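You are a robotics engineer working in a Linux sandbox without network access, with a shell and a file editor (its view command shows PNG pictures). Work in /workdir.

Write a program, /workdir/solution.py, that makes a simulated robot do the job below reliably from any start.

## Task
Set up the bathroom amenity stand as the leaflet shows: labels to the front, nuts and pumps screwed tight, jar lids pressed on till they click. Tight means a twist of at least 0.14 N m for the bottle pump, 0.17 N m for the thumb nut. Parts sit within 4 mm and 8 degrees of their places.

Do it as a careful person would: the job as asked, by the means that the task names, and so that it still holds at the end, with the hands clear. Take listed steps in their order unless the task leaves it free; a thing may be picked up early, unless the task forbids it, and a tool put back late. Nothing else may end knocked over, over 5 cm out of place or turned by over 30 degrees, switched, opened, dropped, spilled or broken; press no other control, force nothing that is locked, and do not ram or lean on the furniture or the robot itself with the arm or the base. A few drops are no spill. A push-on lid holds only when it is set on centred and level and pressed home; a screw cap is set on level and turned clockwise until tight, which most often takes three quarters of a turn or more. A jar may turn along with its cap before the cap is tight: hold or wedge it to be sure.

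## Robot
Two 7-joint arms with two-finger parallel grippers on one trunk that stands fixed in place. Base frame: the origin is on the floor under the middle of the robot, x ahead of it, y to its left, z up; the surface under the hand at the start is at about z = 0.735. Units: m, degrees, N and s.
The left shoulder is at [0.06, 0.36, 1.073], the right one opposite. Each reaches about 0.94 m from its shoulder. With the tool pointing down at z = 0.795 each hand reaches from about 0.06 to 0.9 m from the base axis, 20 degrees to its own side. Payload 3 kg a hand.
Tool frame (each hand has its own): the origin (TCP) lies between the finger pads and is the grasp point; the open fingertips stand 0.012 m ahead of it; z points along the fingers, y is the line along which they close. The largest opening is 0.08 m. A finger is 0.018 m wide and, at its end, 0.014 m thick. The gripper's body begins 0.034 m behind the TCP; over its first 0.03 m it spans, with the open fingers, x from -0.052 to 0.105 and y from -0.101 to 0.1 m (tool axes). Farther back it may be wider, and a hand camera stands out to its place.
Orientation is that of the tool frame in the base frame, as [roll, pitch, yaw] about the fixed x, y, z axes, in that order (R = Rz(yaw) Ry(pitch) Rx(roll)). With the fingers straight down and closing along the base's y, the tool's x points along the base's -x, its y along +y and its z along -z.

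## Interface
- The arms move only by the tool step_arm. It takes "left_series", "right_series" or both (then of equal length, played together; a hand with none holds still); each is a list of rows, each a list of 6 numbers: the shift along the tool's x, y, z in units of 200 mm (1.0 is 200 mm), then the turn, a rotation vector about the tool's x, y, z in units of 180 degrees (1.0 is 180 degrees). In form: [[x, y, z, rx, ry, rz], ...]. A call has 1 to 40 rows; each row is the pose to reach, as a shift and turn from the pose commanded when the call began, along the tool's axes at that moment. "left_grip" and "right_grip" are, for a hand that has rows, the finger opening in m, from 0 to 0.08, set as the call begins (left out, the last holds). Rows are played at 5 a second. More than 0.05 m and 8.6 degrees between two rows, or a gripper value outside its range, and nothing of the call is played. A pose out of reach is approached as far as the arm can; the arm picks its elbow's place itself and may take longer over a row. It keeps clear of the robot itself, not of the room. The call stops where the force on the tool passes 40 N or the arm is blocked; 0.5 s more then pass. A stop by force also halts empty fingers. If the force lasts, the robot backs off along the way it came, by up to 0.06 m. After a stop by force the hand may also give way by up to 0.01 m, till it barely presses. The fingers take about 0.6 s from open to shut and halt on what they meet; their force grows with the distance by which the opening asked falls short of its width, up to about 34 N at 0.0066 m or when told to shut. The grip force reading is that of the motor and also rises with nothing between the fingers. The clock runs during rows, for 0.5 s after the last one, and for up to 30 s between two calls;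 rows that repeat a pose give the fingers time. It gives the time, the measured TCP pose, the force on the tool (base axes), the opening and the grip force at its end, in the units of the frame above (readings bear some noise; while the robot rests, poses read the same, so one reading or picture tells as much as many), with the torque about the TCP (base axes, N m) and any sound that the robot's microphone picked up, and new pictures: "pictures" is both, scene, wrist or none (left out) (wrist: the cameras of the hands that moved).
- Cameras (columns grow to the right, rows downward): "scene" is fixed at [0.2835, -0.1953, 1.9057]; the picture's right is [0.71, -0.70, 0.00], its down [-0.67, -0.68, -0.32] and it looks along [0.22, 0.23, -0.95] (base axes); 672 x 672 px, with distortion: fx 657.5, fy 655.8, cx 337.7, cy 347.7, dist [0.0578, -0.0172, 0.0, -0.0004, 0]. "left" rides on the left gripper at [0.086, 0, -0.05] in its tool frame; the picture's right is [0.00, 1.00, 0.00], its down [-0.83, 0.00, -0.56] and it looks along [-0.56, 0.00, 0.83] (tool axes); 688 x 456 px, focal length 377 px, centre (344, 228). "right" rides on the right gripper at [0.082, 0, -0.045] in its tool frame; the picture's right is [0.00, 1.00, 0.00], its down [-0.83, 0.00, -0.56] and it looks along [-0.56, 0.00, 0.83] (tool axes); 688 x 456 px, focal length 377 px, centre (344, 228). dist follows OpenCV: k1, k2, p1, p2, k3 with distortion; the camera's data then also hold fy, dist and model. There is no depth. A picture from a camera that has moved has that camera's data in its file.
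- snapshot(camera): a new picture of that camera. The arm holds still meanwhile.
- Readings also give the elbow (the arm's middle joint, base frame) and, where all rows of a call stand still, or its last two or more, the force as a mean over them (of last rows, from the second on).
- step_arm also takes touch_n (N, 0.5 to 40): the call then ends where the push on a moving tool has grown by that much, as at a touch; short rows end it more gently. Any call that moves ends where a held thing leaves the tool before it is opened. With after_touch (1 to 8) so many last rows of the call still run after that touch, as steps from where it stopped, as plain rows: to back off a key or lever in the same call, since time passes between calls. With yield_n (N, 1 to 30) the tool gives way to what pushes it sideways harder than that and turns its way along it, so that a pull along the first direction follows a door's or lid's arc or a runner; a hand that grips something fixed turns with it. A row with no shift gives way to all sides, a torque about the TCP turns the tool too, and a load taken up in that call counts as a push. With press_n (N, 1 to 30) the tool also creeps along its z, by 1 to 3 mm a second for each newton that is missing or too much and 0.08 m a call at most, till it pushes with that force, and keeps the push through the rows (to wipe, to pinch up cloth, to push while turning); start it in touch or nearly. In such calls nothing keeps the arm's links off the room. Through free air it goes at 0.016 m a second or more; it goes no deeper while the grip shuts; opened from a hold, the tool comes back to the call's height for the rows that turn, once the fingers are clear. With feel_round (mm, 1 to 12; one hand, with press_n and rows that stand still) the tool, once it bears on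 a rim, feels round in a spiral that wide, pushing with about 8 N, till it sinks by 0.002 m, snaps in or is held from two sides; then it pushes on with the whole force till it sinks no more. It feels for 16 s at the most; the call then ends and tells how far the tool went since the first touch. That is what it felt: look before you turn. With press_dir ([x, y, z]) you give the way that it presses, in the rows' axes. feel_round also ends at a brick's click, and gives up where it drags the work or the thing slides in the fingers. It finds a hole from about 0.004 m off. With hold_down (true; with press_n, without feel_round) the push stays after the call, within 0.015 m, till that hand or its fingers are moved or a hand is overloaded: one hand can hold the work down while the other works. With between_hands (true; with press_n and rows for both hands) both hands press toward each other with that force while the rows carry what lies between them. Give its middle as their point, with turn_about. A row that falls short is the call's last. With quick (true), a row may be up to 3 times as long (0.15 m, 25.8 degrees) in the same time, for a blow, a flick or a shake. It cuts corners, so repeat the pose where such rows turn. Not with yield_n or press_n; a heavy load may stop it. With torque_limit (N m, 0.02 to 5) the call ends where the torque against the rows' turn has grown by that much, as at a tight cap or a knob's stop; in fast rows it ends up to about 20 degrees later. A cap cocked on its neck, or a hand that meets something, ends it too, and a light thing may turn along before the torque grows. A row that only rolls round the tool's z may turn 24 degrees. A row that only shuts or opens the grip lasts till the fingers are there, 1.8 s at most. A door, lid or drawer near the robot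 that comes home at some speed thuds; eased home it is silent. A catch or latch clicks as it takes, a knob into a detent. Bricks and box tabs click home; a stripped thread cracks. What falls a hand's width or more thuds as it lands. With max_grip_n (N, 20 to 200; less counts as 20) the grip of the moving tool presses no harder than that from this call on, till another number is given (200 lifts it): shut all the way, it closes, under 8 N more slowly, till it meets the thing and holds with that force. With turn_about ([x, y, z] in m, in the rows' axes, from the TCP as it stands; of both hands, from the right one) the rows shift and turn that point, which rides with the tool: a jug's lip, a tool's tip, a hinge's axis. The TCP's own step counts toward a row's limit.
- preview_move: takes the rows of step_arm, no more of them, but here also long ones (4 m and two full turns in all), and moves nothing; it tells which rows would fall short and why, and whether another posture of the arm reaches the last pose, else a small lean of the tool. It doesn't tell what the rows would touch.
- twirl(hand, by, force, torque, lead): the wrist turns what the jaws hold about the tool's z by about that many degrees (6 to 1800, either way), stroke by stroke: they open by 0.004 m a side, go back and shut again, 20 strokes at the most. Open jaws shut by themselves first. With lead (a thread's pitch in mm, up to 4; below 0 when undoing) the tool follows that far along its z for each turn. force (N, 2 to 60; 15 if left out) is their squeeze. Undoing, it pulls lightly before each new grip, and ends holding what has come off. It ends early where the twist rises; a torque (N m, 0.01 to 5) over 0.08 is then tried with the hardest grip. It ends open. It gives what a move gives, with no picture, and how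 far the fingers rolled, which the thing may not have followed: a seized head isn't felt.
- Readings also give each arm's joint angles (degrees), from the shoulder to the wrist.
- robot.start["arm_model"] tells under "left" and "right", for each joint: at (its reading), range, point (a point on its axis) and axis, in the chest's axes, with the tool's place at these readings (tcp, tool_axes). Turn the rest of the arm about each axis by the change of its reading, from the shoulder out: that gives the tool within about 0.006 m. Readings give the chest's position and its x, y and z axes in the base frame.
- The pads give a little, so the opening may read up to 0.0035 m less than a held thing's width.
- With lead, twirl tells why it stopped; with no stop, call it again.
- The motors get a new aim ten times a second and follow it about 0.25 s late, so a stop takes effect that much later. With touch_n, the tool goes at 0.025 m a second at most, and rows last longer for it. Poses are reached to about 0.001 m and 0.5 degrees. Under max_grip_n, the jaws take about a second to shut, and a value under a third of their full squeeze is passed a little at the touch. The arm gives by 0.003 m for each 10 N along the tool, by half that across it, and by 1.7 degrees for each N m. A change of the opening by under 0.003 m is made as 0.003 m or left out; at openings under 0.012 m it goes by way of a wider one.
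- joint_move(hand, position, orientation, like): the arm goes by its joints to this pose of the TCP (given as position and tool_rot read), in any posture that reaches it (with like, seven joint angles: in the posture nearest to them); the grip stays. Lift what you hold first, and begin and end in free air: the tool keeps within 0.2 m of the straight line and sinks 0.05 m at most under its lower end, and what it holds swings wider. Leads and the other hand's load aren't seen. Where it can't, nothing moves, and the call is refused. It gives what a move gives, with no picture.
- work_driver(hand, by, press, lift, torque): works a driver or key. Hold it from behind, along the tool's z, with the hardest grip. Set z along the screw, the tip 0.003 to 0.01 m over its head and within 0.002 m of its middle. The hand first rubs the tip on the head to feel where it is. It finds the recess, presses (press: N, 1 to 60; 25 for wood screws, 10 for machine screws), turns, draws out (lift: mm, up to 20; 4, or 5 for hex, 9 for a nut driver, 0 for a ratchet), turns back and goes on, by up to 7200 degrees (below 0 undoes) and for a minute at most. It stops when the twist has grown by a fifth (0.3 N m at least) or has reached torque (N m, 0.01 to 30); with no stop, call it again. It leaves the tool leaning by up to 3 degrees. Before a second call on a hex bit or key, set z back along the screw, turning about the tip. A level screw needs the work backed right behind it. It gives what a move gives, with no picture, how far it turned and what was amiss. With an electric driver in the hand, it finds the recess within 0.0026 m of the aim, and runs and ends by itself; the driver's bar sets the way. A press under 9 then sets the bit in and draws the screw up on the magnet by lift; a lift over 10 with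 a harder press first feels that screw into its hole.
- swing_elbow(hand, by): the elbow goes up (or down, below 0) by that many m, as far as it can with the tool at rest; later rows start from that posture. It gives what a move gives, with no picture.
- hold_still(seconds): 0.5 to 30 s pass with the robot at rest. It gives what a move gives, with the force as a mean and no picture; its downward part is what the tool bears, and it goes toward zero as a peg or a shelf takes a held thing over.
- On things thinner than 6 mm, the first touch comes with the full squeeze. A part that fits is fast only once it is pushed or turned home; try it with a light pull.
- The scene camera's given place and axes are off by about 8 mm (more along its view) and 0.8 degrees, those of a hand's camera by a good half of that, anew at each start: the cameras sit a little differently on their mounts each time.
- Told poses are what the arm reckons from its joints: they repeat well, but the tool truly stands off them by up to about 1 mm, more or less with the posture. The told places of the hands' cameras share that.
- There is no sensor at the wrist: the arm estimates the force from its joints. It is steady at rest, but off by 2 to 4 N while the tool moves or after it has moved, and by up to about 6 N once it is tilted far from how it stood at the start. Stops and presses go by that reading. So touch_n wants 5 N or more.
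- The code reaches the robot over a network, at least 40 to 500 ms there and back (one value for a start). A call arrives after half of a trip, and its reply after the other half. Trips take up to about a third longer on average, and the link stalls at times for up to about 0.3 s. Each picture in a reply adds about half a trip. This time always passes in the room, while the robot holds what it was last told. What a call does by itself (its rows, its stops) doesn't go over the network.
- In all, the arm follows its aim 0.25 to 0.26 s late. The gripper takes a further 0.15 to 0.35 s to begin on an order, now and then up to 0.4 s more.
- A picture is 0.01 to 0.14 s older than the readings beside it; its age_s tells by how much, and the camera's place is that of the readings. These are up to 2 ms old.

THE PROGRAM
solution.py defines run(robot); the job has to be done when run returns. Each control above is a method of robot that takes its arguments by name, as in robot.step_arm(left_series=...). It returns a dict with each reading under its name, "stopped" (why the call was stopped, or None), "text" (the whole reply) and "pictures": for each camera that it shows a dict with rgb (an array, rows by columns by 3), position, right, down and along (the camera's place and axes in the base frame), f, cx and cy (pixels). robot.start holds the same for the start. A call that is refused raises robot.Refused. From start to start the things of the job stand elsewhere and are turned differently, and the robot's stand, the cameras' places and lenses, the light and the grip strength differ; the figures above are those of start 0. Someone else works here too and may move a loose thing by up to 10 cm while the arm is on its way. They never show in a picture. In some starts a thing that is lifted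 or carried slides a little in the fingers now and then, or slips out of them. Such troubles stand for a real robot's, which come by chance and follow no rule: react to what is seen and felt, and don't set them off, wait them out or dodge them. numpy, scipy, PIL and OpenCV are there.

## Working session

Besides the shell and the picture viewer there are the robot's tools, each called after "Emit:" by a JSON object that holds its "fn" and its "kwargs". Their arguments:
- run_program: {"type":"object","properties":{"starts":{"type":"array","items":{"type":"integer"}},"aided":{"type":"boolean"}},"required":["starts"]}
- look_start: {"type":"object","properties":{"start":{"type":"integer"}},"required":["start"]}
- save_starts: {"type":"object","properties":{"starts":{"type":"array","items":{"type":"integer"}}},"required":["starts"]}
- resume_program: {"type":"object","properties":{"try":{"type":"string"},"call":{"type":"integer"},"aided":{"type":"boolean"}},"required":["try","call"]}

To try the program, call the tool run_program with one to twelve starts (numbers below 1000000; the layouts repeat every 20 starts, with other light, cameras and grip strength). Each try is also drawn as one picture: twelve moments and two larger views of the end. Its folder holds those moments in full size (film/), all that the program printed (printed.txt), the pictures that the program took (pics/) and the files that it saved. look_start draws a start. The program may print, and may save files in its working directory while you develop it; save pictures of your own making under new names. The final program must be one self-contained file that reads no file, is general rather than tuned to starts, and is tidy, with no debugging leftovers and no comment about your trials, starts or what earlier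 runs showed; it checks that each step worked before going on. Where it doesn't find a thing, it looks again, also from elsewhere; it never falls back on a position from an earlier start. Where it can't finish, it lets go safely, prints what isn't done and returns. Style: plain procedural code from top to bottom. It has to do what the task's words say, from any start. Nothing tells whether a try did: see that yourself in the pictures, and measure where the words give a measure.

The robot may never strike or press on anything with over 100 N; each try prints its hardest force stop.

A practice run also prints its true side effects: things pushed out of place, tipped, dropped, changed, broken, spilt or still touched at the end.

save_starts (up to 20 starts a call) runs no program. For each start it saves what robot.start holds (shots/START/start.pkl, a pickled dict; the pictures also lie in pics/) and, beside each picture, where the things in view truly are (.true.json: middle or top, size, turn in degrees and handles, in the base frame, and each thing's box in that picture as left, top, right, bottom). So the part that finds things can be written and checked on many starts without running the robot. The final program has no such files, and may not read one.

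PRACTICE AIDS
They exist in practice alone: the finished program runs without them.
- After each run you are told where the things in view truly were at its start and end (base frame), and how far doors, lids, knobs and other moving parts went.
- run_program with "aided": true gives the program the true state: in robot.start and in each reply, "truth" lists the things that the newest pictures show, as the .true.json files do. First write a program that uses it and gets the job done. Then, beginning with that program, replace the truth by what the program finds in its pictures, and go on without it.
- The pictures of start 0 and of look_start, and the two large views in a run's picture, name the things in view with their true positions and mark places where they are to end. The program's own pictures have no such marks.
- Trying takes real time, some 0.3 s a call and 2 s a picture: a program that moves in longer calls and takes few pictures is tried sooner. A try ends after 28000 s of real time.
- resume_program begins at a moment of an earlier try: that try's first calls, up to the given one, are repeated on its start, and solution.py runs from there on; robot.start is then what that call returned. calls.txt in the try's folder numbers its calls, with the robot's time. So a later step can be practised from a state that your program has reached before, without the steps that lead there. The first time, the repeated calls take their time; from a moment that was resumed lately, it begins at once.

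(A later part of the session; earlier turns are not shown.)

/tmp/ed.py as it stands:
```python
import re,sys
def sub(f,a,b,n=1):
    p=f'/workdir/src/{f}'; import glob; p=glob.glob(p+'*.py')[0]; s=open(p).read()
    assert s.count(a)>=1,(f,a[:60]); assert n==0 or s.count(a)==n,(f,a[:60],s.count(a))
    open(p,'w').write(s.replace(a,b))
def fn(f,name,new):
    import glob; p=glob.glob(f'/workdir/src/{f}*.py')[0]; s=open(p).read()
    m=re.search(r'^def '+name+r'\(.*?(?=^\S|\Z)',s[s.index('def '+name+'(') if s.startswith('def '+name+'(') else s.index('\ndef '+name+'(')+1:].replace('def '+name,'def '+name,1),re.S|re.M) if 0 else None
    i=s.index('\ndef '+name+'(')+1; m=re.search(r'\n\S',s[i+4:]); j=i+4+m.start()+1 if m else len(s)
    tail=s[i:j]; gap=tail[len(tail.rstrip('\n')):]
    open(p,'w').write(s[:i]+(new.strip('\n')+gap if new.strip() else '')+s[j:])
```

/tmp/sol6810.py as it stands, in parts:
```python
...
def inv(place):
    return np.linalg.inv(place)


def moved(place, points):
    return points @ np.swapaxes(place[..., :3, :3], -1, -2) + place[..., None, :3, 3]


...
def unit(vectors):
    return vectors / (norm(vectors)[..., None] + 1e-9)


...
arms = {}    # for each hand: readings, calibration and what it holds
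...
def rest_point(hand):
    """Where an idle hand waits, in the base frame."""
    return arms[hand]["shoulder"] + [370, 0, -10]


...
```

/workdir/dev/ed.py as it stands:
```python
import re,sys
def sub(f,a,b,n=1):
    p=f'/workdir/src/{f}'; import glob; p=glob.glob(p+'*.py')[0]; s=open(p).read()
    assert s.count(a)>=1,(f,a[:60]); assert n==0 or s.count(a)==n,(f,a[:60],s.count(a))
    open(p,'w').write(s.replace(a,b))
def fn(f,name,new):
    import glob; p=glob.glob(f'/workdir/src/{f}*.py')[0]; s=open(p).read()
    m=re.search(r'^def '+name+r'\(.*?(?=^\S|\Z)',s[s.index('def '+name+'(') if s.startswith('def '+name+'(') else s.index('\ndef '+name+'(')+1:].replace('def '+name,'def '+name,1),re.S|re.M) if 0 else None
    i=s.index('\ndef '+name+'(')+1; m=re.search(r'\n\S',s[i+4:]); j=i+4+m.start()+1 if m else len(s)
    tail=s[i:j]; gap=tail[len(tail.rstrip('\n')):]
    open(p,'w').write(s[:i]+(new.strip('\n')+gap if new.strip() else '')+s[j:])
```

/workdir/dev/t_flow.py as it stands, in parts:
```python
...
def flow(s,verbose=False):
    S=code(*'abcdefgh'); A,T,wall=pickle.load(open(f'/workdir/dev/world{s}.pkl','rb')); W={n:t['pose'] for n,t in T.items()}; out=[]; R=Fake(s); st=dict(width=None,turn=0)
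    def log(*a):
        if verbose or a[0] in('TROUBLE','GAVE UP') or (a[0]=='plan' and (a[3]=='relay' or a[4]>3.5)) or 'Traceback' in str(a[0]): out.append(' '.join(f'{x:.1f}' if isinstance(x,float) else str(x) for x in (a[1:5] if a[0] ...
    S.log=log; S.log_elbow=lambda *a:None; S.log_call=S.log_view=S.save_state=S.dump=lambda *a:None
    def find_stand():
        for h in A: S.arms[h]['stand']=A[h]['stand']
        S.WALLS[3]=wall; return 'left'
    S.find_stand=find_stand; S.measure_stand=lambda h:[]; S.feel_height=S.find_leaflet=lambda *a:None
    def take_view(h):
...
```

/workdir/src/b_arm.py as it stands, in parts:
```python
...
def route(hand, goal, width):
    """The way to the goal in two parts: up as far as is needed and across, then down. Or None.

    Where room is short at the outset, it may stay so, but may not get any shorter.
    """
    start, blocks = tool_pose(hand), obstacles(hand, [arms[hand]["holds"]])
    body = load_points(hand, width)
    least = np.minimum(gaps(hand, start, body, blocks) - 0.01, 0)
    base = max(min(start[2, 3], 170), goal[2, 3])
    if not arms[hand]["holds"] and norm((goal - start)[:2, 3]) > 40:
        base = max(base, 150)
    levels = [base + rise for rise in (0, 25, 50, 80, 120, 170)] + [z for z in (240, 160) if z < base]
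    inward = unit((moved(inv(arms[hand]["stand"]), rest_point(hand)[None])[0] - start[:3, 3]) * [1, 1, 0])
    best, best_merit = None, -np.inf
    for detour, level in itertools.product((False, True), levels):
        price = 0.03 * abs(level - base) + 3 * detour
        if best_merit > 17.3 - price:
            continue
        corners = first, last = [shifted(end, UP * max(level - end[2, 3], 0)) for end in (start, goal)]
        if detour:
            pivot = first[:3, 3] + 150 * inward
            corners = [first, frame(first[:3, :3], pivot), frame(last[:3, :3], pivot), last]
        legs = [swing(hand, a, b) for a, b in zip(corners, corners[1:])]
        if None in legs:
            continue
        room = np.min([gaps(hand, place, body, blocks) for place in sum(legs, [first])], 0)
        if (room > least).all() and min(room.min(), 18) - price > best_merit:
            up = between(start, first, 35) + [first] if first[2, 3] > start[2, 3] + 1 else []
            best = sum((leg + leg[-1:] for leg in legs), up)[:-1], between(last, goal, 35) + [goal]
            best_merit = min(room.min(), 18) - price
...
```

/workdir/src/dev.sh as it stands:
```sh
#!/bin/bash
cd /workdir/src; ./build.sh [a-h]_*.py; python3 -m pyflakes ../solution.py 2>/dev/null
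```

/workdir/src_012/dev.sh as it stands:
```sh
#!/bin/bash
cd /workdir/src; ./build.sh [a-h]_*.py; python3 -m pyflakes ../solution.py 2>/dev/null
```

```bash
cd /workdir; cat > /tmp/e.py <<'E'
import sys; sys.path.insert(0,'/workdir/dev')
from ed import *
sub('b','''    inward = unit((moved(inv(arms[hand]["stand"]), rest_point(hand)[None])[0] - start[:3, 3]) * [1, 1, 0])
    best, best_merit = None, -np.inf
    for detour, level in itertools.product((False, True), levels):
        price = 0.03 * abs(level - base) + 3 * detour
''','''    havens = moved(inv(arms[hand]["stand"]), rest_point(hand)[None])[0], np.array([-100.0, 0.0, 0.0])
    best, best_merit = None, -np.inf
    for haven, level in itertools.product((None,) + havens, levels):
        price = 0.03 * abs(level - base) + 3 * (haven is not None)
''')
sub('b','''        if detour:
            pivot = first[:3, 3] + 150 * inward
''','''        if haven is not None:
            pivot = first[:3, 3] + 150 * unit((haven - start[:3, 3]) * [1, 1, 0])
''')
sub('b','''    Where room is short at the outset, it may stay so, but may not get any shorter.
''','''    The hand may draw back toward a haven to turn there. Where room is short at the outset, it may
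    stay so, but may not get any shorter.
''')
E
python /tmp/e.py; src/dev.sh; export OMP_NUM_THREADS=1; (python dev/t_flow.py 17 > /tmp/f1.txt 2>&1 &  python dev/t_flow.py 18 > /tmp/f2.txt 2>&1; wait); cat /tmp/f1.txt /tmp/f2.txt; ls dev/world*.pkl
```

```text
2111 ../solution.py
17 [ 585. -171.] cpu 36 sim 1652: locking bar right relay 1.8; shampoo bottle left relay 7.7; shampoo bottle right relay 7.5; The stand is set up.
Traceback (most recent call last):
  File "/workdir/dev/t_flow.py", line 43, in <module>
    for s in sys.argv[1:]: flow(int(s.rstrip('v')),s.endswith('v'))
                           ~~~~^^^^^^^^^^^^^^^^^^^^^^^^^^^^^^^^^^^^
  File "/workdir/dev/t_flow.py", line 6, in flow
    S=code(*'abcdefgh'); A,T,wall=pickle.load(open(f'/workdir/dev/world{s}.pkl','rb')); W={n:t['pose'] for n,t in T.items()}; out=[]; R=Fake(s); st=dict(width=None,turn=0)
                                              ~~~~^^^^^^^^^^^^^^^^^^^^^^^^^^^^^^^^^^^
FileNotFoundError: [Errno 2] No such file or directory: '/workdir/dev/world18.pkl'
dev/world0.pkl
dev/world1.pkl
dev/world10.pkl
dev/world11.pkl
dev/world13.pkl
dev/world15.pkl
dev/world16.pkl
dev/world17.pkl
dev/world19.pkl
dev/world2.pkl
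dev/world3.pkl
dev/world5.pkl
dev/world6.pkl
dev/world7.pkl
dev/world8.pkl
```

Emit:
{"fn": "run_program", "kwargs": {"starts": [122,123,126,127,128,130,133,135,136,137,138,139]}}

```text
start 122: the program ran to its end; ended at 2329 s after 869 calls; force stops 0; side effects: none; picture: runs/013_start122/film.png
truly, at the start (base frame, m): tooth mug middle [0.818, -0.282, 0.783], turned -90.0 degrees; tooth mug middle [0.871, -0.362, 0.783], turned 84.0 degrees; cotton bud jar middle [0.722, -0.275, 0.77], turned -90.0 degrees; cotton pad jar middle [0.722, -0.353, 0.77], turned -90.0 degrees; soap dish middle [0.556, -0.042, 0.754], turned 88.0 degrees; small sign middle [0.72, -0.425, 0.781], turned 0.0 degrees; shampoo bottle middle [0.705, 0.381, 0.795], turned -180.0 degrees; shower gel bottle middle [0.74, 0.245, 0.795], turned -18.0 degrees; body lotion bottle middle [0.854, 0.461, 0.757], turned 91.0 degrees; locking bar middle [0.84, -0.02, 0.76], turned -90.0 degrees; soap bar middle [0.591, -0.446, 0.757], turned 13.0 degrees; bottle pump middle [0.825, 0.365, 0.807], turned -90.0 degrees; bottle pump middle [0.825, 0.303, 0.807], turned -90.0 degrees; bottle pump middle [0.825, 0.241, 0.807], turned -90.0 degrees; thumb nut middle [0.63, 0.38, 0.752], turned -90.0 degrees; thumb nut middle [0.63, 0.325, 0.752], turned -90.0 degrees
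truly, at the end (base frame, m): tooth mug middle [0.642, 0.129, 0.791], turned 156.0 degrees; tooth mug middle [0.642, 0.058, 0.791], turned 60.0 degrees; cotton bud jar middle [0.642, -0.008, 0.778], turned -41.0 degrees; cotton pad jar middle [0.642, -0.07, 0.778], turned -48.0 degrees; soap dish middle [0.641, -0.152, 0.764], turned 90.0 degrees; small sign middle [0.732, -0.157, 0.789], turned 90.0 degrees; shampoo bottle middle [0.732, 0.088, 0.803], turned -88.0 degrees; shower gel bottle middle [0.732, 0.023, 0.803], turned -88.0 degrees; body lotion bottle middle [0.732, -0.042, 0.803], turned -88.0 degrees; locking bar middle [0.732, 0.023, 0.837], turned 90.0 degrees; soap bar middle [0.641, -0.153, 0.773], turned 89.0 degrees; bottle pump middle [0.727, 0.085, 0.824], turned -61.0 degrees; bottle pump middle [0.727, 0.022, 0.824], turned -87.0 degrees; bottle pump middle [0.727, -0.043, 0.824], turned -86.0 degrees; thumb nut middle [0.731, 0.138, 0.849], turned -149.0 degrees; thumb nut middle [0.732, -0.092, 0.849], turned -162.0 degrees
The stand is set up.

start 123: the program ran to its end; ended at 1875 s after 807 calls; force stops 0; side effects: none; picture: runs/013_start123/film.png
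truly, at the start (base frame, m): tooth mug middle [0.855, -0.337, 0.783], turned 160.0 degrees; tooth mug middle [0.802, -0.441, 0.783], turned -128.0 degrees; cotton bud jar middle [0.722, -0.325, 0.77], turned -90.0 degrees; cotton pad jar middle [0.707, -0.417, 0.77], turned -118.0 degrees; soap dish middle [0.516, 0.149, 0.747], turned -114.0 degrees; small sign middle [0.72, -0.475, 0.781], turned 0.0 degrees; shampoo bottle middle [0.677, 0.315, 0.795], turned -87.0 degrees; shower gel bottle middle [0.747, 0.245, 0.795], turned 167.0 degrees; body lotion bottle middle [0.732, 0.172, 0.795], turned -90.0 degrees; locking bar middle [0.84, -0.07, 0.76], turned -90.0 degrees; soap bar middle [0.597, -0.506, 0.756], turned 83.0 degrees; bottle pump middle [0.825, 0.315, 0.807], turned -90.0 degrees; bottle pump middle [0.825, 0.253, 0.807], turned -90.0 degrees; bottle pump middle [0.825, 0.191, 0.807], turned -90.0 degrees; thumb nut middle [0.621, 0.319, 0.752], turned 115.0 degrees; thumb nut middle [0.63, 0.275, 0.752], turned -90.0 degrees
truly, at the end (base frame, m): tooth mug middle [0.643, 0.079, 0.791], turned 113.0 degrees; tooth mug middle [0.643, 0.009, 0.791], turned 86.0 degrees; cotton bud jar middle [0.643, -0.057, 0.778], turned -54.0 degrees; cotton pad jar middle [0.642, -0.119, 0.778], turned -110.0 degrees; soap dish middle [0.644, -0.201, 0.764], turned -90.0 degrees; small sign middle [0.735, -0.208, 0.789], turned 90.0 degrees; shampoo bottle middle [0.733, 0.038, 0.803], turned -88.0 degrees; shower gel bottle middle [0.732, -0.027, 0.803], turned -89.0 degrees; body lotion bottle middle [0.733, -0.092, 0.803], turned -88.0 degrees; locking bar middle [0.733, -0.027, 0.837], turned -90.0 degrees; soap bar middle [0.644, -0.2, 0.773],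 turned 89.0 degrees; bottle pump middle [0.728, 0.038, 0.824], turned -86.0 degrees; bottle pump middle [0.727, -0.027, 0.824], turned -89.0 degrees; bottle pump middle [0.728, -0.092, 0.824], turned -87.0 degrees; thumb nut middle [0.733, 0.088, 0.849], turned 85.0 degrees; thumb nut middle [0.733, -0.142, 0.849], turned -90.0 degrees
The stand is set up.

start 126: the program did not end by itself; ended at 152 s after 80 calls; force stops 0; side effects: none; picture: runs/013_start126/film.png
truly, at the start (base frame, m): tooth mug middle [0.77, -0.569, 0.779], turned 176.0 degrees; tooth mug middle [0.747, -0.39, 0.783], turned 47.0 degrees; cotton bud jar middle [0.672, -0.375, 0.77], turned -90.0 degrees; cotton pad jar middle [0.672, -0.453, 0.77], turned -90.0 degrees; soap dish middle [0.58, 0.123, 0.756], turned 99.0 degrees; small sign middle [0.67, -0.525, 0.781], turned 0.0 degrees; shampoo bottle middle [0.71, 0.235, 0.795], turned 66.0 degrees; shower gel bottle middle [0.706, 0.361, 0.757], turned 0.0 degrees; body lotion bottle middle [0.648, 0.145, 0.795], turned 0.0 degrees; locking bar middle [0.79, -0.12, 0.76], turned -90.0 degrees; soap bar middle [0.593, -0.528, 0.757], turned -43.0 degrees; bottle pump middle [0.775, 0.265, 0.807], turned -90.0 degrees; bottle pump middle [0.775, 0.203, 0.807], turned -90.0 degrees; bottle pump middle [0.775, 0.141, 0.807], turned -90.0 degrees; thumb nut middle [0.58, 0.28, 0.752], turned -90.0 degrees; thumb nut middle [0.58, 0.225, 0.752], turned -90.0 degrees
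truly, at the end (base frame, m): tooth mug middle [0.77, -0.569, 0.779], turned 176.0 degrees; tooth mug middle [0.747, -0.39, 0.783], turned 47.0 degrees; cotton bud jar middle [0.672, -0.375, 0.77], turned -90.0 degrees; cotton pad jar middle [0.672, -0.453, 0.77], turned -90.0 degrees; soap dish middle [0.58, 0.123, 0.756], turned 99.0 degrees; small sign middle [0.67, -0.525, 0.781], turned 0.0 degrees; shampoo bottle middle [0.71, 0.235, 0.795], turned 65.0 degrees; shower gel bottle middle [0.706, 0.361, 0.757], turned 0.0 degrees; body lotion bottle middle [0.648, 0.145, 0.795], turned 0.0 degrees; locking bar middle [0.79, -0.12, 0.76], turned -90.0 degrees; soap bar middle [0.593, -0.528, 0.757], turned -43.0 degrees; bottle pump middle [0.775, 0.265, 0.807], turned -90.0 degrees; bottle pump middle [0.775, 0.203, 0.807], turned -90.0 degrees; bottle pump middle [0.775, 0.141, 0.807], turned -90.0 degrees; thumb nut middle [0.58, 0.28, 0.752], turned -90.0 degrees; thumb nut middle [0.58, 0.225, 0.752], turned -90.0 degrees

start 127: the program did not end by itself; ended at 158 s after 79 calls; force stops 0; side effects: none; picture: runs/013_start127/film.png
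truly, at the start (base frame, m): tooth mug middle [0.76, -0.377, 0.778], turned -13.0 degrees; tooth mug middle [0.807, -0.267, 0.783], turned -136.0 degrees; cotton bud jar middle [0.672, -0.175, 0.77], turned -90.0 degrees; cotton pad jar middle [0.672, -0.253, 0.77], turned -90.0 degrees; soap dish middle [0.503, 0.148, 0.753], turned -94.0 degrees; small sign middle [0.67, -0.325, 0.781], turned 0.0 degrees; shampoo bottle middle [0.672, 0.573, 0.757], turned 93.0 degrees; shower gel bottle middle [0.672, 0.424, 0.795], turned 96.0 degrees; body lotion bottle middle [0.616, 0.348, 0.795], turned -63.0 degrees; locking bar middle [0.79, 0.08, 0.76], turned -90.0 degrees; soap bar middle [0.543, -0.355, 0.756], turned -118.0 degrees; bottle pump middle [0.775, 0.465, 0.807], turned -90.0 degrees; bottle pump middle [0.775, 0.403, 0.807], turned -90.0 degrees; bottle pump middle [0.775, 0.341, 0.807], turned -90.0 degrees; thumb nut middle [0.58, 0.48, 0.752], turned -90.0 degrees; thumb nut middle [0.581, 0.409, 0.752], turned 73.0 degrees
truly, at the end (base frame, m): tooth mug middle [0.76, -0.377, 0.778], turned -13.0 degrees; tooth mug middle [0.807, -0.267, 0.783], turned -136.0 degrees; cotton bud jar middle [0.672, -0.175, 0.77], turned -90.0 degrees; cotton pad jar middle [0.672, -0.253, 0.77], turned -90.0 degrees; soap dish middle [0.503, 0.148, 0.753], turned -94.0 degrees; small sign middle [0.67, -0.325, 0.781], turned 0.0 degrees; shampoo bottle middle [0.672, 0.573, 0.757], turned 93.0 degrees; shower gel bottle middle [0.672, 0.424, 0.795], turned 96.0 degrees; body lotion bottle middle [0.616, 0.348, 0.795], turned -63.0 degrees; locking bar middle [0.79, 0.08, 0.76], turned -90.0 degrees; soap bar middle [0.543, -0.355, 0.756], turned -118.0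 degrees; bottle pump middle [0.775, 0.465, 0.807], turned -90.0 degrees; bottle pump middle [0.775, 0.403, 0.807], turned -90.0 degrees; bottle pump middle [0.775, 0.341, 0.807], turned -90.0 degrees; thumb nut middle [0.58, 0.48, 0.752], turned -90.0 degrees; thumb nut middle [0.581, 0.409, 0.752], turned 73.0 degrees

start 128: the program did not end by itself; ended at 157 s after 80 calls; force stops 0; side effects: none; picture: runs/013_start128/film.png
truly, at the start (base frame, m): tooth mug middle [0.768, -0.382, 0.783], turned -90.0 degrees; tooth mug middle [0.761, -0.547, 0.783], turned 110.0 degrees; cotton bud jar middle [0.664, -0.368, 0.77], turned 106.0 degrees; cotton pad jar middle [0.68, -0.472, 0.77], turned 130.0 degrees; soap dish middle [0.48, 0.075, 0.752], turned -62.0 degrees; small sign middle [0.67, -0.525, 0.781], turned 0.0 degrees; shampoo bottle middle [0.651, 0.261, 0.795], turned -176.0 degrees; shower gel bottle middle [0.682, 0.196, 0.795], turned -90.0 degrees; body lotion bottle middle [0.768, 0.361, 0.757], turned -180.0 degrees; locking bar middle [0.79, -0.12, 0.76], turned -90.0 degrees; soap bar middle [0.496, -0.54, 0.754], turned -166.0 degrees; bottle pump middle [0.775, 0.265, 0.807], turned -90.0 degrees; bottle pump middle [0.775, 0.203, 0.807], turned -90.0 degrees; bottle pump middle [0.775, 0.141, 0.807], turned -90.0 degrees; thumb nut middle [0.58, 0.28, 0.752], turned -90.0 degrees; thumb nut middle [0.592, 0.211, 0.752], turned 59.0 degrees
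truly, at the end (base frame, m): tooth mug middle [0.768, -0.382, 0.783], turned -90.0 degrees; tooth mug middle [0.761, -0.547, 0.783], turned 110.0 degrees; cotton bud jar middle [0.664, -0.368, 0.77], turned 106.0 degrees; cotton pad jar middle [0.68, -0.472, 0.77], turned 130.0 degrees; soap dish middle [0.48, 0.075, 0.752], turned -62.0 degrees; small sign middle [0.67, -0.525, 0.781], turned 0.0 degrees; shampoo bottle middle [0.651, 0.261, 0.795], turned -176.0 degrees; shower gel bottle middle [0.682, 0.196, 0.795], turned -90.0 degrees; body lotion bottle middle [0.768, 0.361, 0.757], turned -180.0 degrees; locking bar middle [0.79, -0.12, 0.76], turned -90.0 degrees; soap bar middle [0.496, -0.54, 0.754], turned -166.0 degrees; bottle pump middle [0.775, 0.265, 0.807], turned -90.0 degrees; bottle pump middle [0.775, 0.203, 0.807], turned -90.0 degrees; bottle pump middle [0.775, 0.141, 0.807], turned -90.0 degrees; thumb nut middle [0.58, 0.28, 0.752], turned -90.0 degrees; thumb nut middle [0.592, 0.211, 0.752], turned 59.0 degrees

start 130: the program ran to its end; ended at 2588 s after 1048 calls; force stops 0; side effects: none; picture: runs/013_start130/film.png
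truly, at the start (base frame, m): tooth mug middle [0.739, -0.257, 0.783], turned -175.0 degrees; tooth mug middle [0.841, -0.458, 0.762], turned -90.0 degrees; cotton bud jar middle [0.622, -0.275, 0.77], turned -90.0 degrees; cotton pad jar middle [0.622, -0.353, 0.77], turned -90.0 degrees; soap dish middle [0.53, 0.245, 0.756], turned -90.0 degrees; small sign middle [0.62, -0.425, 0.781], turned 0.0 degrees; shampoo bottle middle [0.632, 0.459, 0.757], turned 132.0 degrees; shower gel bottle middle [0.661, 0.3, 0.795], turned -120.0 degrees; body lotion bottle middle [0.632, 0.222, 0.795], turned -90.0 degrees; locking bar middle [0.74, -0.02, 0.76], turned -90.0 degrees; soap bar middle [0.514, -0.472, 0.753], turned 164.0 degrees; bottle pump middle [0.725, 0.365, 0.807], turned -90.0 degrees; bottle pump middle [0.725, 0.303, 0.807], turned -90.0 degrees; bottle pump middle [0.725, 0.241, 0.807], turned -90.0 degrees; thumb nut middle [0.53, 0.38, 0.752], turned -90.0 degrees; thumb nut middle [0.546, 0.333, 0.752], turned -157.0 degrees
truly, at the end (base frame, m): tooth mug middle [0.541, 0.129, 0.791], turned 6.0 degrees; tooth mug middle [0.541, 0.059, 0.791], turned 163.0 degrees; cotton bud jar middle [0.542, -0.007, 0.778], turned -45.0 degrees; cotton pad jar middle [0.541, -0.069, 0.778], turned -122.0 degrees; soap dish middle [0.542, -0.151, 0.764], turned -90.0 degrees; small sign middle [0.632, -0.156, 0.789], turned 90.0 degrees; shampoo bottle middle [0.383, -0.147, 0.757], turned 30.0 degrees; shower gel bottle middle [0.632, 0.023, 0.803], turned -89.0 degrees; body lotion bottle middle [0.631, -0.042, 0.803], turned -88.0 degrees; locking bar middle [0.632, 0.023, 0.837], turned -90.0 degrees; soap bar middle [0.542, -0.149, 0.773], turned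 88.0 degrees; bottle pump middle [0.63, 0.094, 0.824], turned -179.0 degrees; bottle pump middle [0.627, 0.023, 0.824], turned -89.0 degrees; bottle pump middle [0.626, -0.042, 0.824], turned -88.0 degrees; thumb nut middle [0.631, 0.138, 0.849], turned -129.0 degrees; thumb nut middle [0.631, -0.092, 0.849], turned -174.0 degrees
gave up shampoo bottle the shampoo bottle can't be brought into its place (it has been moved)
The stand is set up.

start 133: the program did not end by itself; ended at 149 s after 75 calls; force stops 0; side effects: none; picture: runs/013_start133/film.png
truly, at the start (base frame, m): tooth mug middle [0.864, -0.275, 0.783], turned -80.0 degrees; tooth mug middle [0.855, -0.383, 0.783], turned 38.0 degrees; cotton bud jar middle [0.722, -0.225, 0.77], turned -90.0 degrees; cotton pad jar middle [0.722, -0.303, 0.77], turned -90.0 degrees; soap dish middle [0.561, 0.285, 0.755], turned -44.0 degrees; small sign middle [0.72, -0.375, 0.781], turned 0.0 degrees; shampoo bottle middle [0.687, 0.525, 0.757], turned -152.0 degrees; shower gel bottle middle [0.719, 0.349, 0.795], turned -173.0 degrees; body lotion bottle middle [0.732, 0.272, 0.795], turned -90.0 degrees; locking bar middle [0.84, 0.03, 0.76], turned -90.0 degrees; soap bar middle [0.637, -0.417, 0.754], turned -37.0 degrees; bottle pump middle [0.825, 0.415, 0.807], turned -90.0 degrees; bottle pump middle [0.825, 0.353, 0.807], turned -90.0 degrees; bottle pump middle [0.825, 0.291, 0.807], turned -90.0 degrees; thumb nut middle [0.63, 0.43, 0.752], turned -90.0 degrees; thumb nut middle [0.63, 0.375, 0.752], turned -90.0 degrees
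truly, at the end (base frame, m): tooth mug middle [0.864, -0.275, 0.783], turned -80.0 degrees; tooth mug middle [0.855, -0.383, 0.783], turned 38.0 degrees; cotton bud jar middle [0.722, -0.225, 0.77], turned -90.0 degrees; cotton pad jar middle [0.722, -0.303, 0.77], turned -90.0 degrees; soap dish middle [0.561, 0.285, 0.755], turned -44.0 degrees; small sign middle [0.72, -0.375, 0.781], turned 0.0 degrees; shampoo bottle middle [0.687, 0.525, 0.757], turned -152.0 degrees; shower gel bottle middle [0.719, 0.349, 0.795], turned -173.0 degrees; body lotion bottle middle [0.732, 0.272, 0.795], turned -90.0 degrees; locking bar middle [0.84, 0.03, 0.76], turned -90.0 degrees; soap bar middle [0.637, -0.417, 0.754], turned -37.0 degrees; bottle pump middle [0.825, 0.415, 0.807], turned -90.0 degrees; bottle pump middle [0.825, 0.353, 0.807], turned -90.0 degrees; bottle pump middle [0.825, 0.291, 0.807], turned -90.0 degrees; thumb nut middle [0.63, 0.43, 0.752], turned -90.0 degrees; thumb nut middle [0.63, 0.375, 0.752], turned -90.0 degrees

start 135: the program ran to its end; ended at 3103 s after 1147 calls; force stops 0; side effects: bath pads is still touched; bath pads lid is still touched; picture: runs/013_start135/film.png
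truly, at the start (base frame, m): tooth mug middle [0.862, -0.345, 0.783], turned 69.0 degrees; tooth mug middle [0.802, -0.512, 0.783], turned -123.0 degrees; cotton bud jar middle [0.722, -0.375, 0.77], turned -90.0 degrees; cotton pad jar middle [0.722, -0.453, 0.77], turned -90.0 degrees; soap dish middle [0.546, 0.051, 0.753], turned 82.0 degrees; small sign middle [0.72, -0.525, 0.781], turned 0.0 degrees; shampoo bottle middle [0.697, 0.306, 0.795], turned 23.0 degrees; shower gel bottle middle [0.732, 0.196, 0.795], turned -90.0 degrees; body lotion bottle middle [0.679, 0.133, 0.795], turned 113.0 degrees; locking bar middle [0.84, -0.12, 0.76], turned -90.0 degrees; soap bar middle [0.475, -0.566, 0.748], turned -35.0 degrees; bottle pump middle [0.825, 0.265, 0.807], turned -90.0 degrees; bottle pump middle [0.825, 0.203, 0.807], turned -90.0 degrees; bottle pump middle [0.825, 0.141, 0.807], turned -90.0 degrees; thumb nut middle [0.63, 0.28, 0.752], turned -90.0 degrees; thumb nut middle [0.63, 0.225, 0.752], turned -90.0 degrees
truly, at the end (base frame, m): tooth mug middle [0.641, 0.029, 0.791], turned -134.0 degrees; tooth mug middle [0.641, -0.041, 0.791], turned 95.0 degrees; cotton bud jar middle [0.641, -0.107, 0.778], turned -160.0 degrees; cotton pad jar middle [0.64, -0.164, 0.887], turned -159.0 degrees; soap dish middle [0.641, -0.25, 0.764], turned -89.0 degrees; small sign middle [0.731, -0.256, 0.789], turned 90.0 degrees; shampoo bottle middle [0.73, -0.011, 0.803], turned -88.0 degrees; shower gel bottle middle [0.731, -0.076, 0.803], turned -88.0 degrees; body lotion bottle middle [0.731, -0.141, 0.803], turned -88.0 degrees; locking bar middle [0.731, -0.075, 0.837], turned -90.0 degrees; soap bar middle [0.641, -0.248, 0.773], turned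 90.0 degrees; bottle pump middle [0.725, -0.012, 0.824], turned -85.0 degrees; bottle pump middle [0.726, -0.076, 0.824], turned -87.0 degrees; bottle pump middle [0.726, -0.142, 0.824], turned -85.0 degrees; thumb nut middle [0.73, 0.039, 0.849], turned -121.0 degrees; thumb nut middle [0.731, -0.191, 0.849], turned 19.0 degrees
gave up blue jar the blue jar can't be brought into its place (no grip has room)
vel
    go(hand, goal, width, picture)
    ~~^^^^^^^^^^^^^^^^^^^^^^^^^^^^
  File "solution.py", line 557, in go
    stopped = follow(hand, way[0], width)
  File "solution.py", line 447, in follow
    stopped = play(hand, steps[:count], width, **options)
  File "solution.py", line 431, in play
    log_call(hand, steps, width, options)  # DEV
    ~~~~~~~~^^^^^^^^^^^^^^^^^^^^^^^^^^^^^
  File "solution.py", line 2062, in log_call
    raise TimeoutError("dev time limit")
TimeoutError: dev time limit

start 136: the program ran to its end; ended at 1882 s after 859 calls; force stops 0; side effects: none; picture: runs/013_start136/film.png
truly, at the start (base frame, m): tooth mug middle [0.87, -0.279, 0.783], turned 18.0 degrees; tooth mug middle [0.849, -0.368, 0.783], turned 45.0 degrees; cotton bud jar middle [0.71, -0.281, 0.77], turned 132.0 degrees; cotton pad jar middle [0.722, -0.353, 0.77], turned -90.0 degrees; soap dish middle [0.63, 0.245, 0.756], turned -90.0 degrees; small sign middle [0.72, -0.425, 0.781], turned 0.0 degrees; shampoo bottle middle [0.74, 0.464, 0.757], turned 150.0 degrees; shower gel bottle middle [0.732, 0.296, 0.795], turned -90.0 degrees; body lotion bottle middle [0.732, 0.222, 0.795], turned -90.0 degrees; locking bar middle [0.84, -0.02, 0.76], turned -90.0 degrees; soap bar middle [0.588, -0.469, 0.753], turned -7.0 degrees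; bottle pump middle [0.825, 0.365, 0.807], turned -90.0 degrees; bottle pump middle [0.825, 0.303, 0.807], turned -90.0 degrees; bottle pump middle [0.825, 0.241, 0.807], turned -90.0 degrees; thumb nut middle [0.63, 0.38, 0.752], turned -90.0 degrees; thumb nut middle [0.63, 0.325, 0.752], turned -90.0 degrees
truly, at the end (base frame, m): tooth mug middle [0.642, 0.127, 0.791], turned -16.0 degrees; tooth mug middle [0.641, 0.056, 0.791], turned 29.0 degrees; cotton bud jar middle [0.641, -0.009, 0.778], turned -23.0 degrees; cotton pad jar middle [0.64, -0.071, 0.778], turned 173.0 degrees; soap dish middle [0.641, -0.153, 0.764], turned -90.0 degrees; small sign middle [0.73, -0.158, 0.789], turned 90.0 degrees; shampoo bottle middle [0.731, 0.086, 0.803], turned -88.0 degrees; shower gel bottle middle [0.731, 0.021, 0.803], turned -88.0 degrees; body lotion bottle middle [0.731, -0.044, 0.803], turned -88.0 degrees; locking bar middle [0.732, 0.02, 0.837], turned -90.0 degrees; soap bar middle [0.641, -0.151, 0.773], turned -90.0 degrees; bottle pump middle [0.726, 0.086, 0.824], turned -88.0 degrees; bottle pump middle [0.726, 0.021, 0.824], turned -84.0 degrees; bottle pump middle [0.726, -0.044, 0.824], turned -87.0 degrees; thumb nut middle [0.731, 0.136, 0.849], turned -79.0 degrees; thumb nut middle [0.731, -0.094, 0.849], turned 87.0 degrees
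The stand is set up.

start 137: the program did not end by itself; ended at 166 s after 77 calls; force stops 0; side effects: none; picture: runs/013_start137/film.png
truly, at the start (base frame, m): tooth mug middle [0.762, -0.416, 0.783], turned 59.0 degrees; tooth mug middle [0.708, -0.595, 0.783], turned -92.0 degrees; cotton bud jar middle [0.622, -0.425, 0.77], turned -90.0 degrees; cotton pad jar middle [0.622, -0.503, 0.77], turned -90.0 degrees; soap dish middle [0.449, 0.07, 0.753], turned -91.0 degrees; small sign middle [0.62, -0.575, 0.781], turned 0.0 degrees; shampoo bottle middle [0.618, 0.325, 0.757], turned -165.0 degrees; shower gel bottle middle [0.657, 0.196, 0.795], turned 21.0 degrees; body lotion bottle middle [0.632, 0.072, 0.795], turned -90.0 degrees; locking bar middle [0.74, -0.17, 0.76], turned -90.0 degrees; soap bar middle [0.473, -0.591, 0.757], turned -113.0 degrees; bottle pump middle [0.725, 0.215, 0.807], turned -90.0 degrees; bottle pump middle [0.725, 0.153, 0.807], turned -90.0 degrees; bottle pump middle [0.725, 0.091, 0.807], turned -90.0 degrees; thumb nut middle [0.53, 0.23, 0.752], turned -90.0 degrees; thumb nut middle [0.53, 0.175, 0.752], turned -90.0 degrees
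truly, at the end (base frame, m): tooth mug middle [0.762, -0.416, 0.783], turned 59.0 degrees; tooth mug middle [0.708, -0.595, 0.783], turned -92.0 degrees; cotton bud jar middle [0.622, -0.425, 0.77], turned -90.0 degrees; cotton pad jar middle [0.622, -0.503, 0.77], turned -90.0 degrees; soap dish middle [0.449, 0.07, 0.753], turned -91.0 degrees; small sign middle [0.62, -0.575, 0.781], turned 0.0 degrees; shampoo bottle middle [0.618, 0.325, 0.757], turned -165.0 degrees; shower gel bottle middle [0.657, 0.196, 0.795], turned 21.0 degrees; body lotion bottle middle [0.632, 0.072, 0.795], turned -90.0 degrees; locking bar middle [0.74, -0.17, 0.76], turned -90.0 degrees; soap bar middle [0.473, -0.591, 0.757], turned -113.0 degrees; bottle pump middle [0.725, 0.215, 0.807], turned -90.0 degrees; bottle pump middle [0.725, 0.153, 0.807], turned -90.0 degrees; bottle pump middle [0.725, 0.091, 0.807], turned -90.0 degrees; thumb nut middle [0.53, 0.23, 0.752], turned -90.0 degrees; thumb nut middle [0.53, 0.175, 0.752], turned -90.0 degrees

start 138: the program ran to its end; ended at 2461 s after 1059 calls; force stops 0; side effects: none; picture: runs/013_start138/film.png
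truly, at the start (base frame, m): tooth mug middle [0.835, -0.349, 0.783], turned -68.0 degrees; tooth mug middle [0.837, -0.486, 0.783], turned -59.0 degrees; cotton bud jar middle [0.722, -0.325, 0.77], turned -90.0 degrees; cotton pad jar middle [0.736, -0.408, 0.77], turned 21.0 degrees; soap dish middle [0.63, 0.195, 0.756], turned -90.0 degrees; small sign middle [0.72, -0.475, 0.781], turned 0.0 degrees; shampoo bottle middle [0.736, 0.354, 0.795], turned 92.0 degrees; shower gel bottle middle [0.732, 0.246, 0.795], turned -90.0 degrees; body lotion bottle middle [0.701, 0.171, 0.795], turned 83.0 degrees; locking bar middle [0.84, -0.07, 0.76], turned -90.0 degrees; soap bar middle [0.596, -0.495, 0.757], turned -134.0 degrees; bottle pump middle [0.825, 0.315, 0.807], turned -90.0 degrees; bottle pump middle [0.825, 0.253, 0.807], turned -90.0 degrees; bottle pump middle [0.825, 0.191, 0.807], turned -90.0 degrees; thumb nut middle [0.63, 0.33, 0.752], turned -90.0 degrees; thumb nut middle [0.622, 0.287, 0.752], turned 82.0 degrees
truly, at the end (base frame, m): tooth mug middle [0.643, 0.079, 0.791], turned 172.0 degrees; tooth mug middle [0.642, 0.008, 0.791], turned -73.0 degrees; cotton bud jar middle [0.643, -0.058, 0.778], turned -118.0 degrees; cotton pad jar middle [0.643, -0.12, 0.778], turned -23.0 degrees; soap dish middle [0.643, -0.202, 0.764], turned 90.0 degrees; small sign middle [0.734, -0.208, 0.789], turned 90.0 degrees; shampoo bottle middle [0.733, 0.037, 0.803], turned -88.0 degrees; shower gel bottle middle [0.733, -0.028, 0.803], turned -88.0 degrees; body lotion bottle middle [0.733, -0.093, 0.803], turned -88.0 degrees; locking bar middle [0.733, -0.027, 0.837], turned -90.0 degrees; soap bar middle [0.645, -0.201, 0.773], turned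 -90.0 degrees; bottle pump middle [0.728, 0.036, 0.824], turned -84.0 degrees; bottle pump middle [0.728, -0.028, 0.824], turned -87.0 degrees; bottle pump middle [0.728, -0.093, 0.824], turned -86.0 degrees; thumb nut middle [0.733, 0.087, 0.849], turned -155.0 degrees; thumb nut middle [0.733, -0.143, 0.849], turned 28.0 degrees
The stand is set up.

start 139: the program ran to its end; ended at 3482 s after 1516 calls; force stops 0; side effects: bath glass1 is still touched; picture: runs/013_start139/film.png
truly, at the start (base frame, m): tooth mug middle [0.812, -0.241, 0.783], turned 1.0 degrees; tooth mug middle [0.803, -0.349, 0.783], turned -54.0 degrees; cotton bud jar middle [0.672, -0.275, 0.77], turned -90.0 degrees; cotton pad jar middle [0.672, -0.353, 0.77], turned -90.0 degrees; soap dish middle [0.498, 0.233, 0.753], turned 65.0 degrees; small sign middle [0.67, -0.425, 0.781], turned 0.0 degrees; shampoo bottle middle [0.655, 0.437, 0.791], turned 140.0 degrees; shower gel bottle middle [0.641, 0.329, 0.795], turned 161.0 degrees; body lotion bottle middle [0.618, 0.226, 0.795], turned 6.0 degrees; locking bar middle [0.79, -0.02, 0.76], turned -90.0 degrees; soap bar middle [0.578, -0.429, 0.757], turned 27.0 degrees; bottle pump middle [0.775, 0.365, 0.807], turned -90.0 degrees; bottle pump middle [0.775, 0.303, 0.807], turned -90.0 degrees; bottle pump middle [0.775, 0.241, 0.807], turned -90.0 degrees; thumb nut middle [0.58, 0.38, 0.752], turned -90.0 degrees; thumb nut middle [0.58, 0.325, 0.752], turned -90.0 degrees
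truly, at the end (base frame, m): tooth mug middle [0.812, -0.241, 0.783], turned 1.0 degrees; tooth mug middle [0.444, -0.357, 1.021], turned -180.0 degrees; cotton bud jar middle [0.591, -0.007, 0.778], turned -60.0 degrees; cotton pad jar middle [0.591, -0.069, 0.778], turned -23.0 degrees; soap dish middle [0.497, 0.233, 0.753], turned 66.0 degrees; small sign middle [0.677, -0.157, 0.789], turned 90.0 degrees; shampoo bottle middle [0.681, 0.088, 0.803], turned -88.0 degrees; shower gel bottle middle [0.681, 0.023, 0.803], turned -88.0 degrees; body lotion bottle middle [0.681, -0.042, 0.803], turned -88.0 degrees; locking bar middle [0.681, 0.023, 0.837], turned -90.0 degrees; soap bar middle [0.578, -0.429, 0.757], turned 27.0 degrees; bottle pump middle [0.676, 0.088, 0.824], turned -87.0 degrees; bottle pump middle [0.676, 0.023, 0.824], turned -86.0 degrees; bottle pump middle [0.676, -0.042, 0.824], turned -85.0 degrees; thumb nut middle [0.681, 0.138, 0.849], turned -74.0 degrees; thumb nut middle [0.681, -0.092, 0.849], turned -139.0 degrees
gave up right mug the right mug can't be brought into its place (it isn't to be seen)
^^^^^^^^^^^^^^^^^^^^^^^^^^^^^^^^^^^^^^^^^^^^^^^^^^^^^^^^^^^^^^^
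  File "solution.py", line 560, in go
    stopped = follow(hand, way[1], picture=picture)
  File "solution.py", line 447, in follow
    stopped = play(hand, steps[:count], width, **options)
  File "solution.py", line 431, in play
    log_call(hand, steps, width, options)  # DEV
    ~~~~~~~~^^^^^^^^^^^^^^^^^^^^^^^^^^^^^
  File "solution.py", line 2062, in log_call
    raise TimeoutError("dev time limit")
TimeoutError: dev time limit
```

```bash
cd /workdir; ls runs/013_start126; cat runs/013_start126/printed.txt; tail -5 runs/013_start126/calls.txt; for s in 126 127 128 133 137; do echo == $s; grep -v "^  [ce]" runs/013_start$s/log.txt | tail -8 | cut -c1-200; done; ls -la --time-style=full-iso runs/013_start126
```

```text
calls.txt
film
film.png
log.txt
pics
post.txt
printed.txt
solution.py
76 146.2 s step_arm
77 148.3 s step_arm
78 149.7 s joint_move
79 150.8 s joint_move
80 151.7 s step_arm
== 126
stock body lotion bottle 0.987 [ 12.   264.9    8.69  -0.02   0.01  89.82]
stock left thumb nut 1.03 [-55.98 345.11   8.44  -0.     0.    19.91]
stock right thumb nut 0.9 [-55.81 399.96   8.38   0.     0.   -14.65]
stock shampoo pump 1.013 [144.15 384.92  89.57   0.    -0.     0.65]
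stock shower gel pump 0.795 [144.27 260.93  89.58  -0.     0.    -0.01]
stock body lotion pump 0.757 [144.17 322.89  89.74  -0.    -0.     0.63]
stock sign 0.954 [  33.69 -405.27    8.89   -0.      0.01   90.61]
stock blue jar 0.78 [  35.81 -254.89    9.07   -0.     -0.    118.46]
== 127
height -0.417
calibrated right [634.63  80.28 735.    -0.03   0.05   0.05] [ 5.06 -0.07 -2.19 -0.05  0.18 -0.41] 0.19
gain [1.16 1.18 1.16]
height -0.102
leaflet 0.505 [256.   -65.     0.    -0.52  30.     1.95]
stock shampoo bottle 0.947 [ 48.39 443.9   21.86 -89.54 -10.61  10.61]
stock shower gel bottle 0.954 [ 36.56 343.85   8.72   0.02   0.01  95.62]
stock body lotion bottle 0.944 [-19.62 268.12   8.82   0.01   0.    27.29]
== 128
calibrated right [ 635.5  -120.46  735.      0.06    0.04    0.02] [-2.88  0.32 -7.56 -0.09  0.22  0.11] 0.198
gain [0.86 0.89 0.86]
height -0.186
leaflet 0.5 [240.   -35.     0.    -1.57  29.97   5.86]
stock shampoo bottle 0.885 [ 15.78 380.9    8.57   0.01   0.01 -85.34]
stock shower gel bottle 0.934 [ 46.21 316.24   8.66   0.     0.     0.81]
stock body lotion bottle 0.864 [ 133.06  430.1    20.84   -2.23 -126.19 -125.81]
stock left thumb nut 0.898 [-43.95 331.12   8.32  -0.     0.    13.64]
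== 133
calibrated right [685.8   29.32 735.05   0.05   0.03  -0.11] [ 3.76  3.53 -6.    0.38 -0.13 -0.36] 0.167
gain [0.97 0.96 0.92]
height 0.159
leaflet 0.502 [240.   -70.     0.    -0.52  30.     1.95]
stock shampoo bottle 0.989 [ 12.72 445.62  22.12 -89.52 -10.88  10.87]
stock shower gel bottle 1.001 [ 32.65 319.04   9.06   0.01   0.   -83.73]
stock body lotion bottle 0.948 [ 45.67 242.03   8.9   -0.03  -0.01 179.67]
stock left thumb nut 0.957 [-56.22 344.94   8.73   0.     0.   -79.81]
== 137
stock right thumb nut 0.809 [-55.81 400.12   8.61   0.     0.   -72.55]
stock shampoo pump 1.04 [144.12 260.85  89.69   0.01   0.    -0.23]
stock shower gel pump 0.896 [144.02 385.15  89.76   0.    -0.    -0.17]
stock body lotion pump 0.745 [144.03 323.38  89.98   0.    -0.    -0.63]
stock sign 0.91 [  34.62 -405.      8.77    0.      0.01   91.25]
stock blue jar 0.758 [  36.57 -255.25    8.85    0.     -0.     36.69]
stock pink jar 0.842 [  36.56 -333.13    8.85   -0.01    0.01 -167.19]
stock blue jar's lid 0.976 [ -61.94 -231.29    9.22   -0.     -0.     36.66]
total 1224
drwxr-xr-x  4 agent agent    4096 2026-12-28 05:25:22.807066614 +0000 .
drwxr-xr-x 54 agent agent    4096 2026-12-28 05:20:41.751054759 +0000 ..
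-rw-r--r--  1 agent agent    1566 1970-01-01 00:00:00.000000000 +0000 calls.txt
drwxr-xr-x  2 agent agent    4096 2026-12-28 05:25:21.851066573 +0000 film
-rw-r--r--  1 agent agent 1090677 1970-01-01 00:00:00.000000000 +0000 film.png
-rw-r--r--  1 agent agent   11930 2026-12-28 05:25:01.151065700 +0000 log.txt
drwxr-xr-x  2 agent agent    4096 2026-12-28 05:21:54.580720166 +0000 pics
-rw-r--r--  1 agent agent   17499 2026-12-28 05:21:54.647057834 +0000 post.txt
-rw-r--r--  1 agent agent       0 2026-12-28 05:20:22.701140969 +0000 printed.txt
-rw-r--r--  1 agent agent  103810 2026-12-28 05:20:22.406495848 +0000 solution.py
```

```bash
cd /workdir; for s in 122 123 130 135 136 138 139; do echo == $s; grep  "^real\|TROUBLE\|GAVE\|^lost" runs/013_start$s/log.txt | cut -c1-160 | uniq -c; done
```

```text
== 122
      1 TROUBLE left thumb nut it has been moved
      2 TROUBLE soap the fingers met something
      1 real 2885.457 cpu 245.334
== 123
      1 real 2501.857 cpu 147.256
== 130
     15 TROUBLE shampoo bottle it has been moved
      1 GAVE UP shampoo bottle the shampoo bottle can't be brought into its place (it has been moved)
      1 real 2972.356 cpu 201.653
== 135
      1 TROUBLE pink jar's lid the fingers didn't find it
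      1 TROUBLE soap the fingers met something
     14 TROUBLE blue jar no grip has room
      1 GAVE UP blue jar the blue jar can't be brought into its place (no grip has room)
      1 TROUBLE pink jar it has been moved
      2 TROUBLE pink jar no grip has room
      1 real 4203.057 cpu 685.161
== 136
      1 TROUBLE blue jar it can't be lifted
      1 lost blue jar
      1 real 2448.262 cpu 160.386
== 138
      1 TROUBLE soap dish it can't be lifted
      1 lost soap dish
      1 TROUBLE soap dish the fingers met something
      1 real 3187.863 cpu 219.734
== 139
      1 TROUBLE right mug it can't be lifted
     15 TROUBLE right mug it isn't to be seen
      1 GAVE UP right mug the right mug can't be brought into its place (it isn't to be seen)
      1 TROUBLE left mug it isn't to be seen
      1 real 4200.29 cpu 324.186
```

```bash
cd /workdir; for s in 126 127 128 133 137; do stat -c '%y %n' runs/013_start$s/{post.txt,log.txt,calls.txt,film.png} | cut -c12-19,36-; done; free -m; nproc; cat /sys/fs/cgroup/memory.max /sys/fs/cgroup/memory.peak /sys/fs/cgroup/memory.events /sys/fs/cgroup/cpu.max 2>&1; for s in 122 123 130 136 139; do echo $s; ls -l --time-style=full-iso runs/013_start$s/pics | awk '{print substr($7,1,8),$9}' | grep png | sed -n 24,29p | xargs; done; ls runs | tr '\n' ' '
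```

```text
05:21:54 runs/013_start126/post.txt
05:25:01 runs/013_start126/log.txt
00:00:00 runs/013_start126/calls.txt
00:00:00 runs/013_start126/film.png
05:21:44 runs/013_start127/post.txt
05:22:18 runs/013_start127/log.txt
00:00:00 runs/013_start127/calls.txt
00:00:00 runs/013_start127/film.png
05:21:47 runs/013_start128/post.txt
05:24:05 runs/013_start128/log.txt
00:00:00 runs/013_start128/calls.txt
00:00:00 runs/013_start128/film.png
05:21:40 runs/013_start133/post.txt
05:22:12 runs/013_start133/log.txt
00:00:00 runs/013_start133/calls.txt
00:00:00 runs/013_start133/film.png
05:21:59 runs/013_start137/post.txt
05:25:49 runs/013_start137/log.txt
00:00:00 runs/013_start137/calls.txt
00:00:00 runs/013_start137/film.png
               total        used        free      shared  buff/cache   available
Mem:            3984         333        3560          13         320        3651
Swap:              0           0           0
2
cat: /sys/fs/cgroup/memory.max: No such file or directory
cat: /sys/fs/cgroup/memory.peak: No such file or directory
cat: /sys/fs/cgroup/memory.events: No such file or directory
cat: /sys/fs/cgroup/cpu.max: No such file or directory
122
00:00:00 094_right.png 00:00:00 098_right.png 00:00:00 104_right.png 00:00:00 107_right.png 00:00:00 111_right.png 00:00:00 115_right.png
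123
00:00:00 090_right.png 00:00:00 092_right.png 00:00:00 097_right.png 00:00:00 101_right.png 00:00:00 104_right.png 00:00:00 107_right.png
130
00:00:00 095_right.png 00:00:00 099_right.png 00:00:00 1002_left.png 00:00:00 1009_right.png 00:00:00 1015_right.png 00:00:00 1019_right.png
136
00:00:00 091_right.png 00:00:00 094_right.png 00:00:00 100_right.png 00:00:00 103_right.png 00:00:00 105_right.png 00:00:00 108_right.png
139
00:00:00 092_right.png 00:00:00 095_right.png 00:00:00 097_right.png 00:00:00 1001_left.png 00:00:00 1005_right.png 00:00:00 1008_right.png
002_start0 003_start14 004_start14 005_start14 006_start14 007_start14 007_start34 007_start54 008_start100 008_start102 008_start105 008_start106 008_start107 008_start108 008_start110 008_start111 008_start113 008_start115 008_start117 008_start119 009_start101 009_start103 009_start108 009_start116 010_start100 010_start101 010_start105 010_start111 010_start114 011_start101 011_start114 011_start121 011_start134 012_start104 012_start109 012_start112 012_start118 012_start120 012_start141 012_start154 013_start122 013_start123 013_start126 013_start127 013_start128 013_start130 013_start133 013_start135 013_start136 013_start137 013_start138 013_start139 
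```

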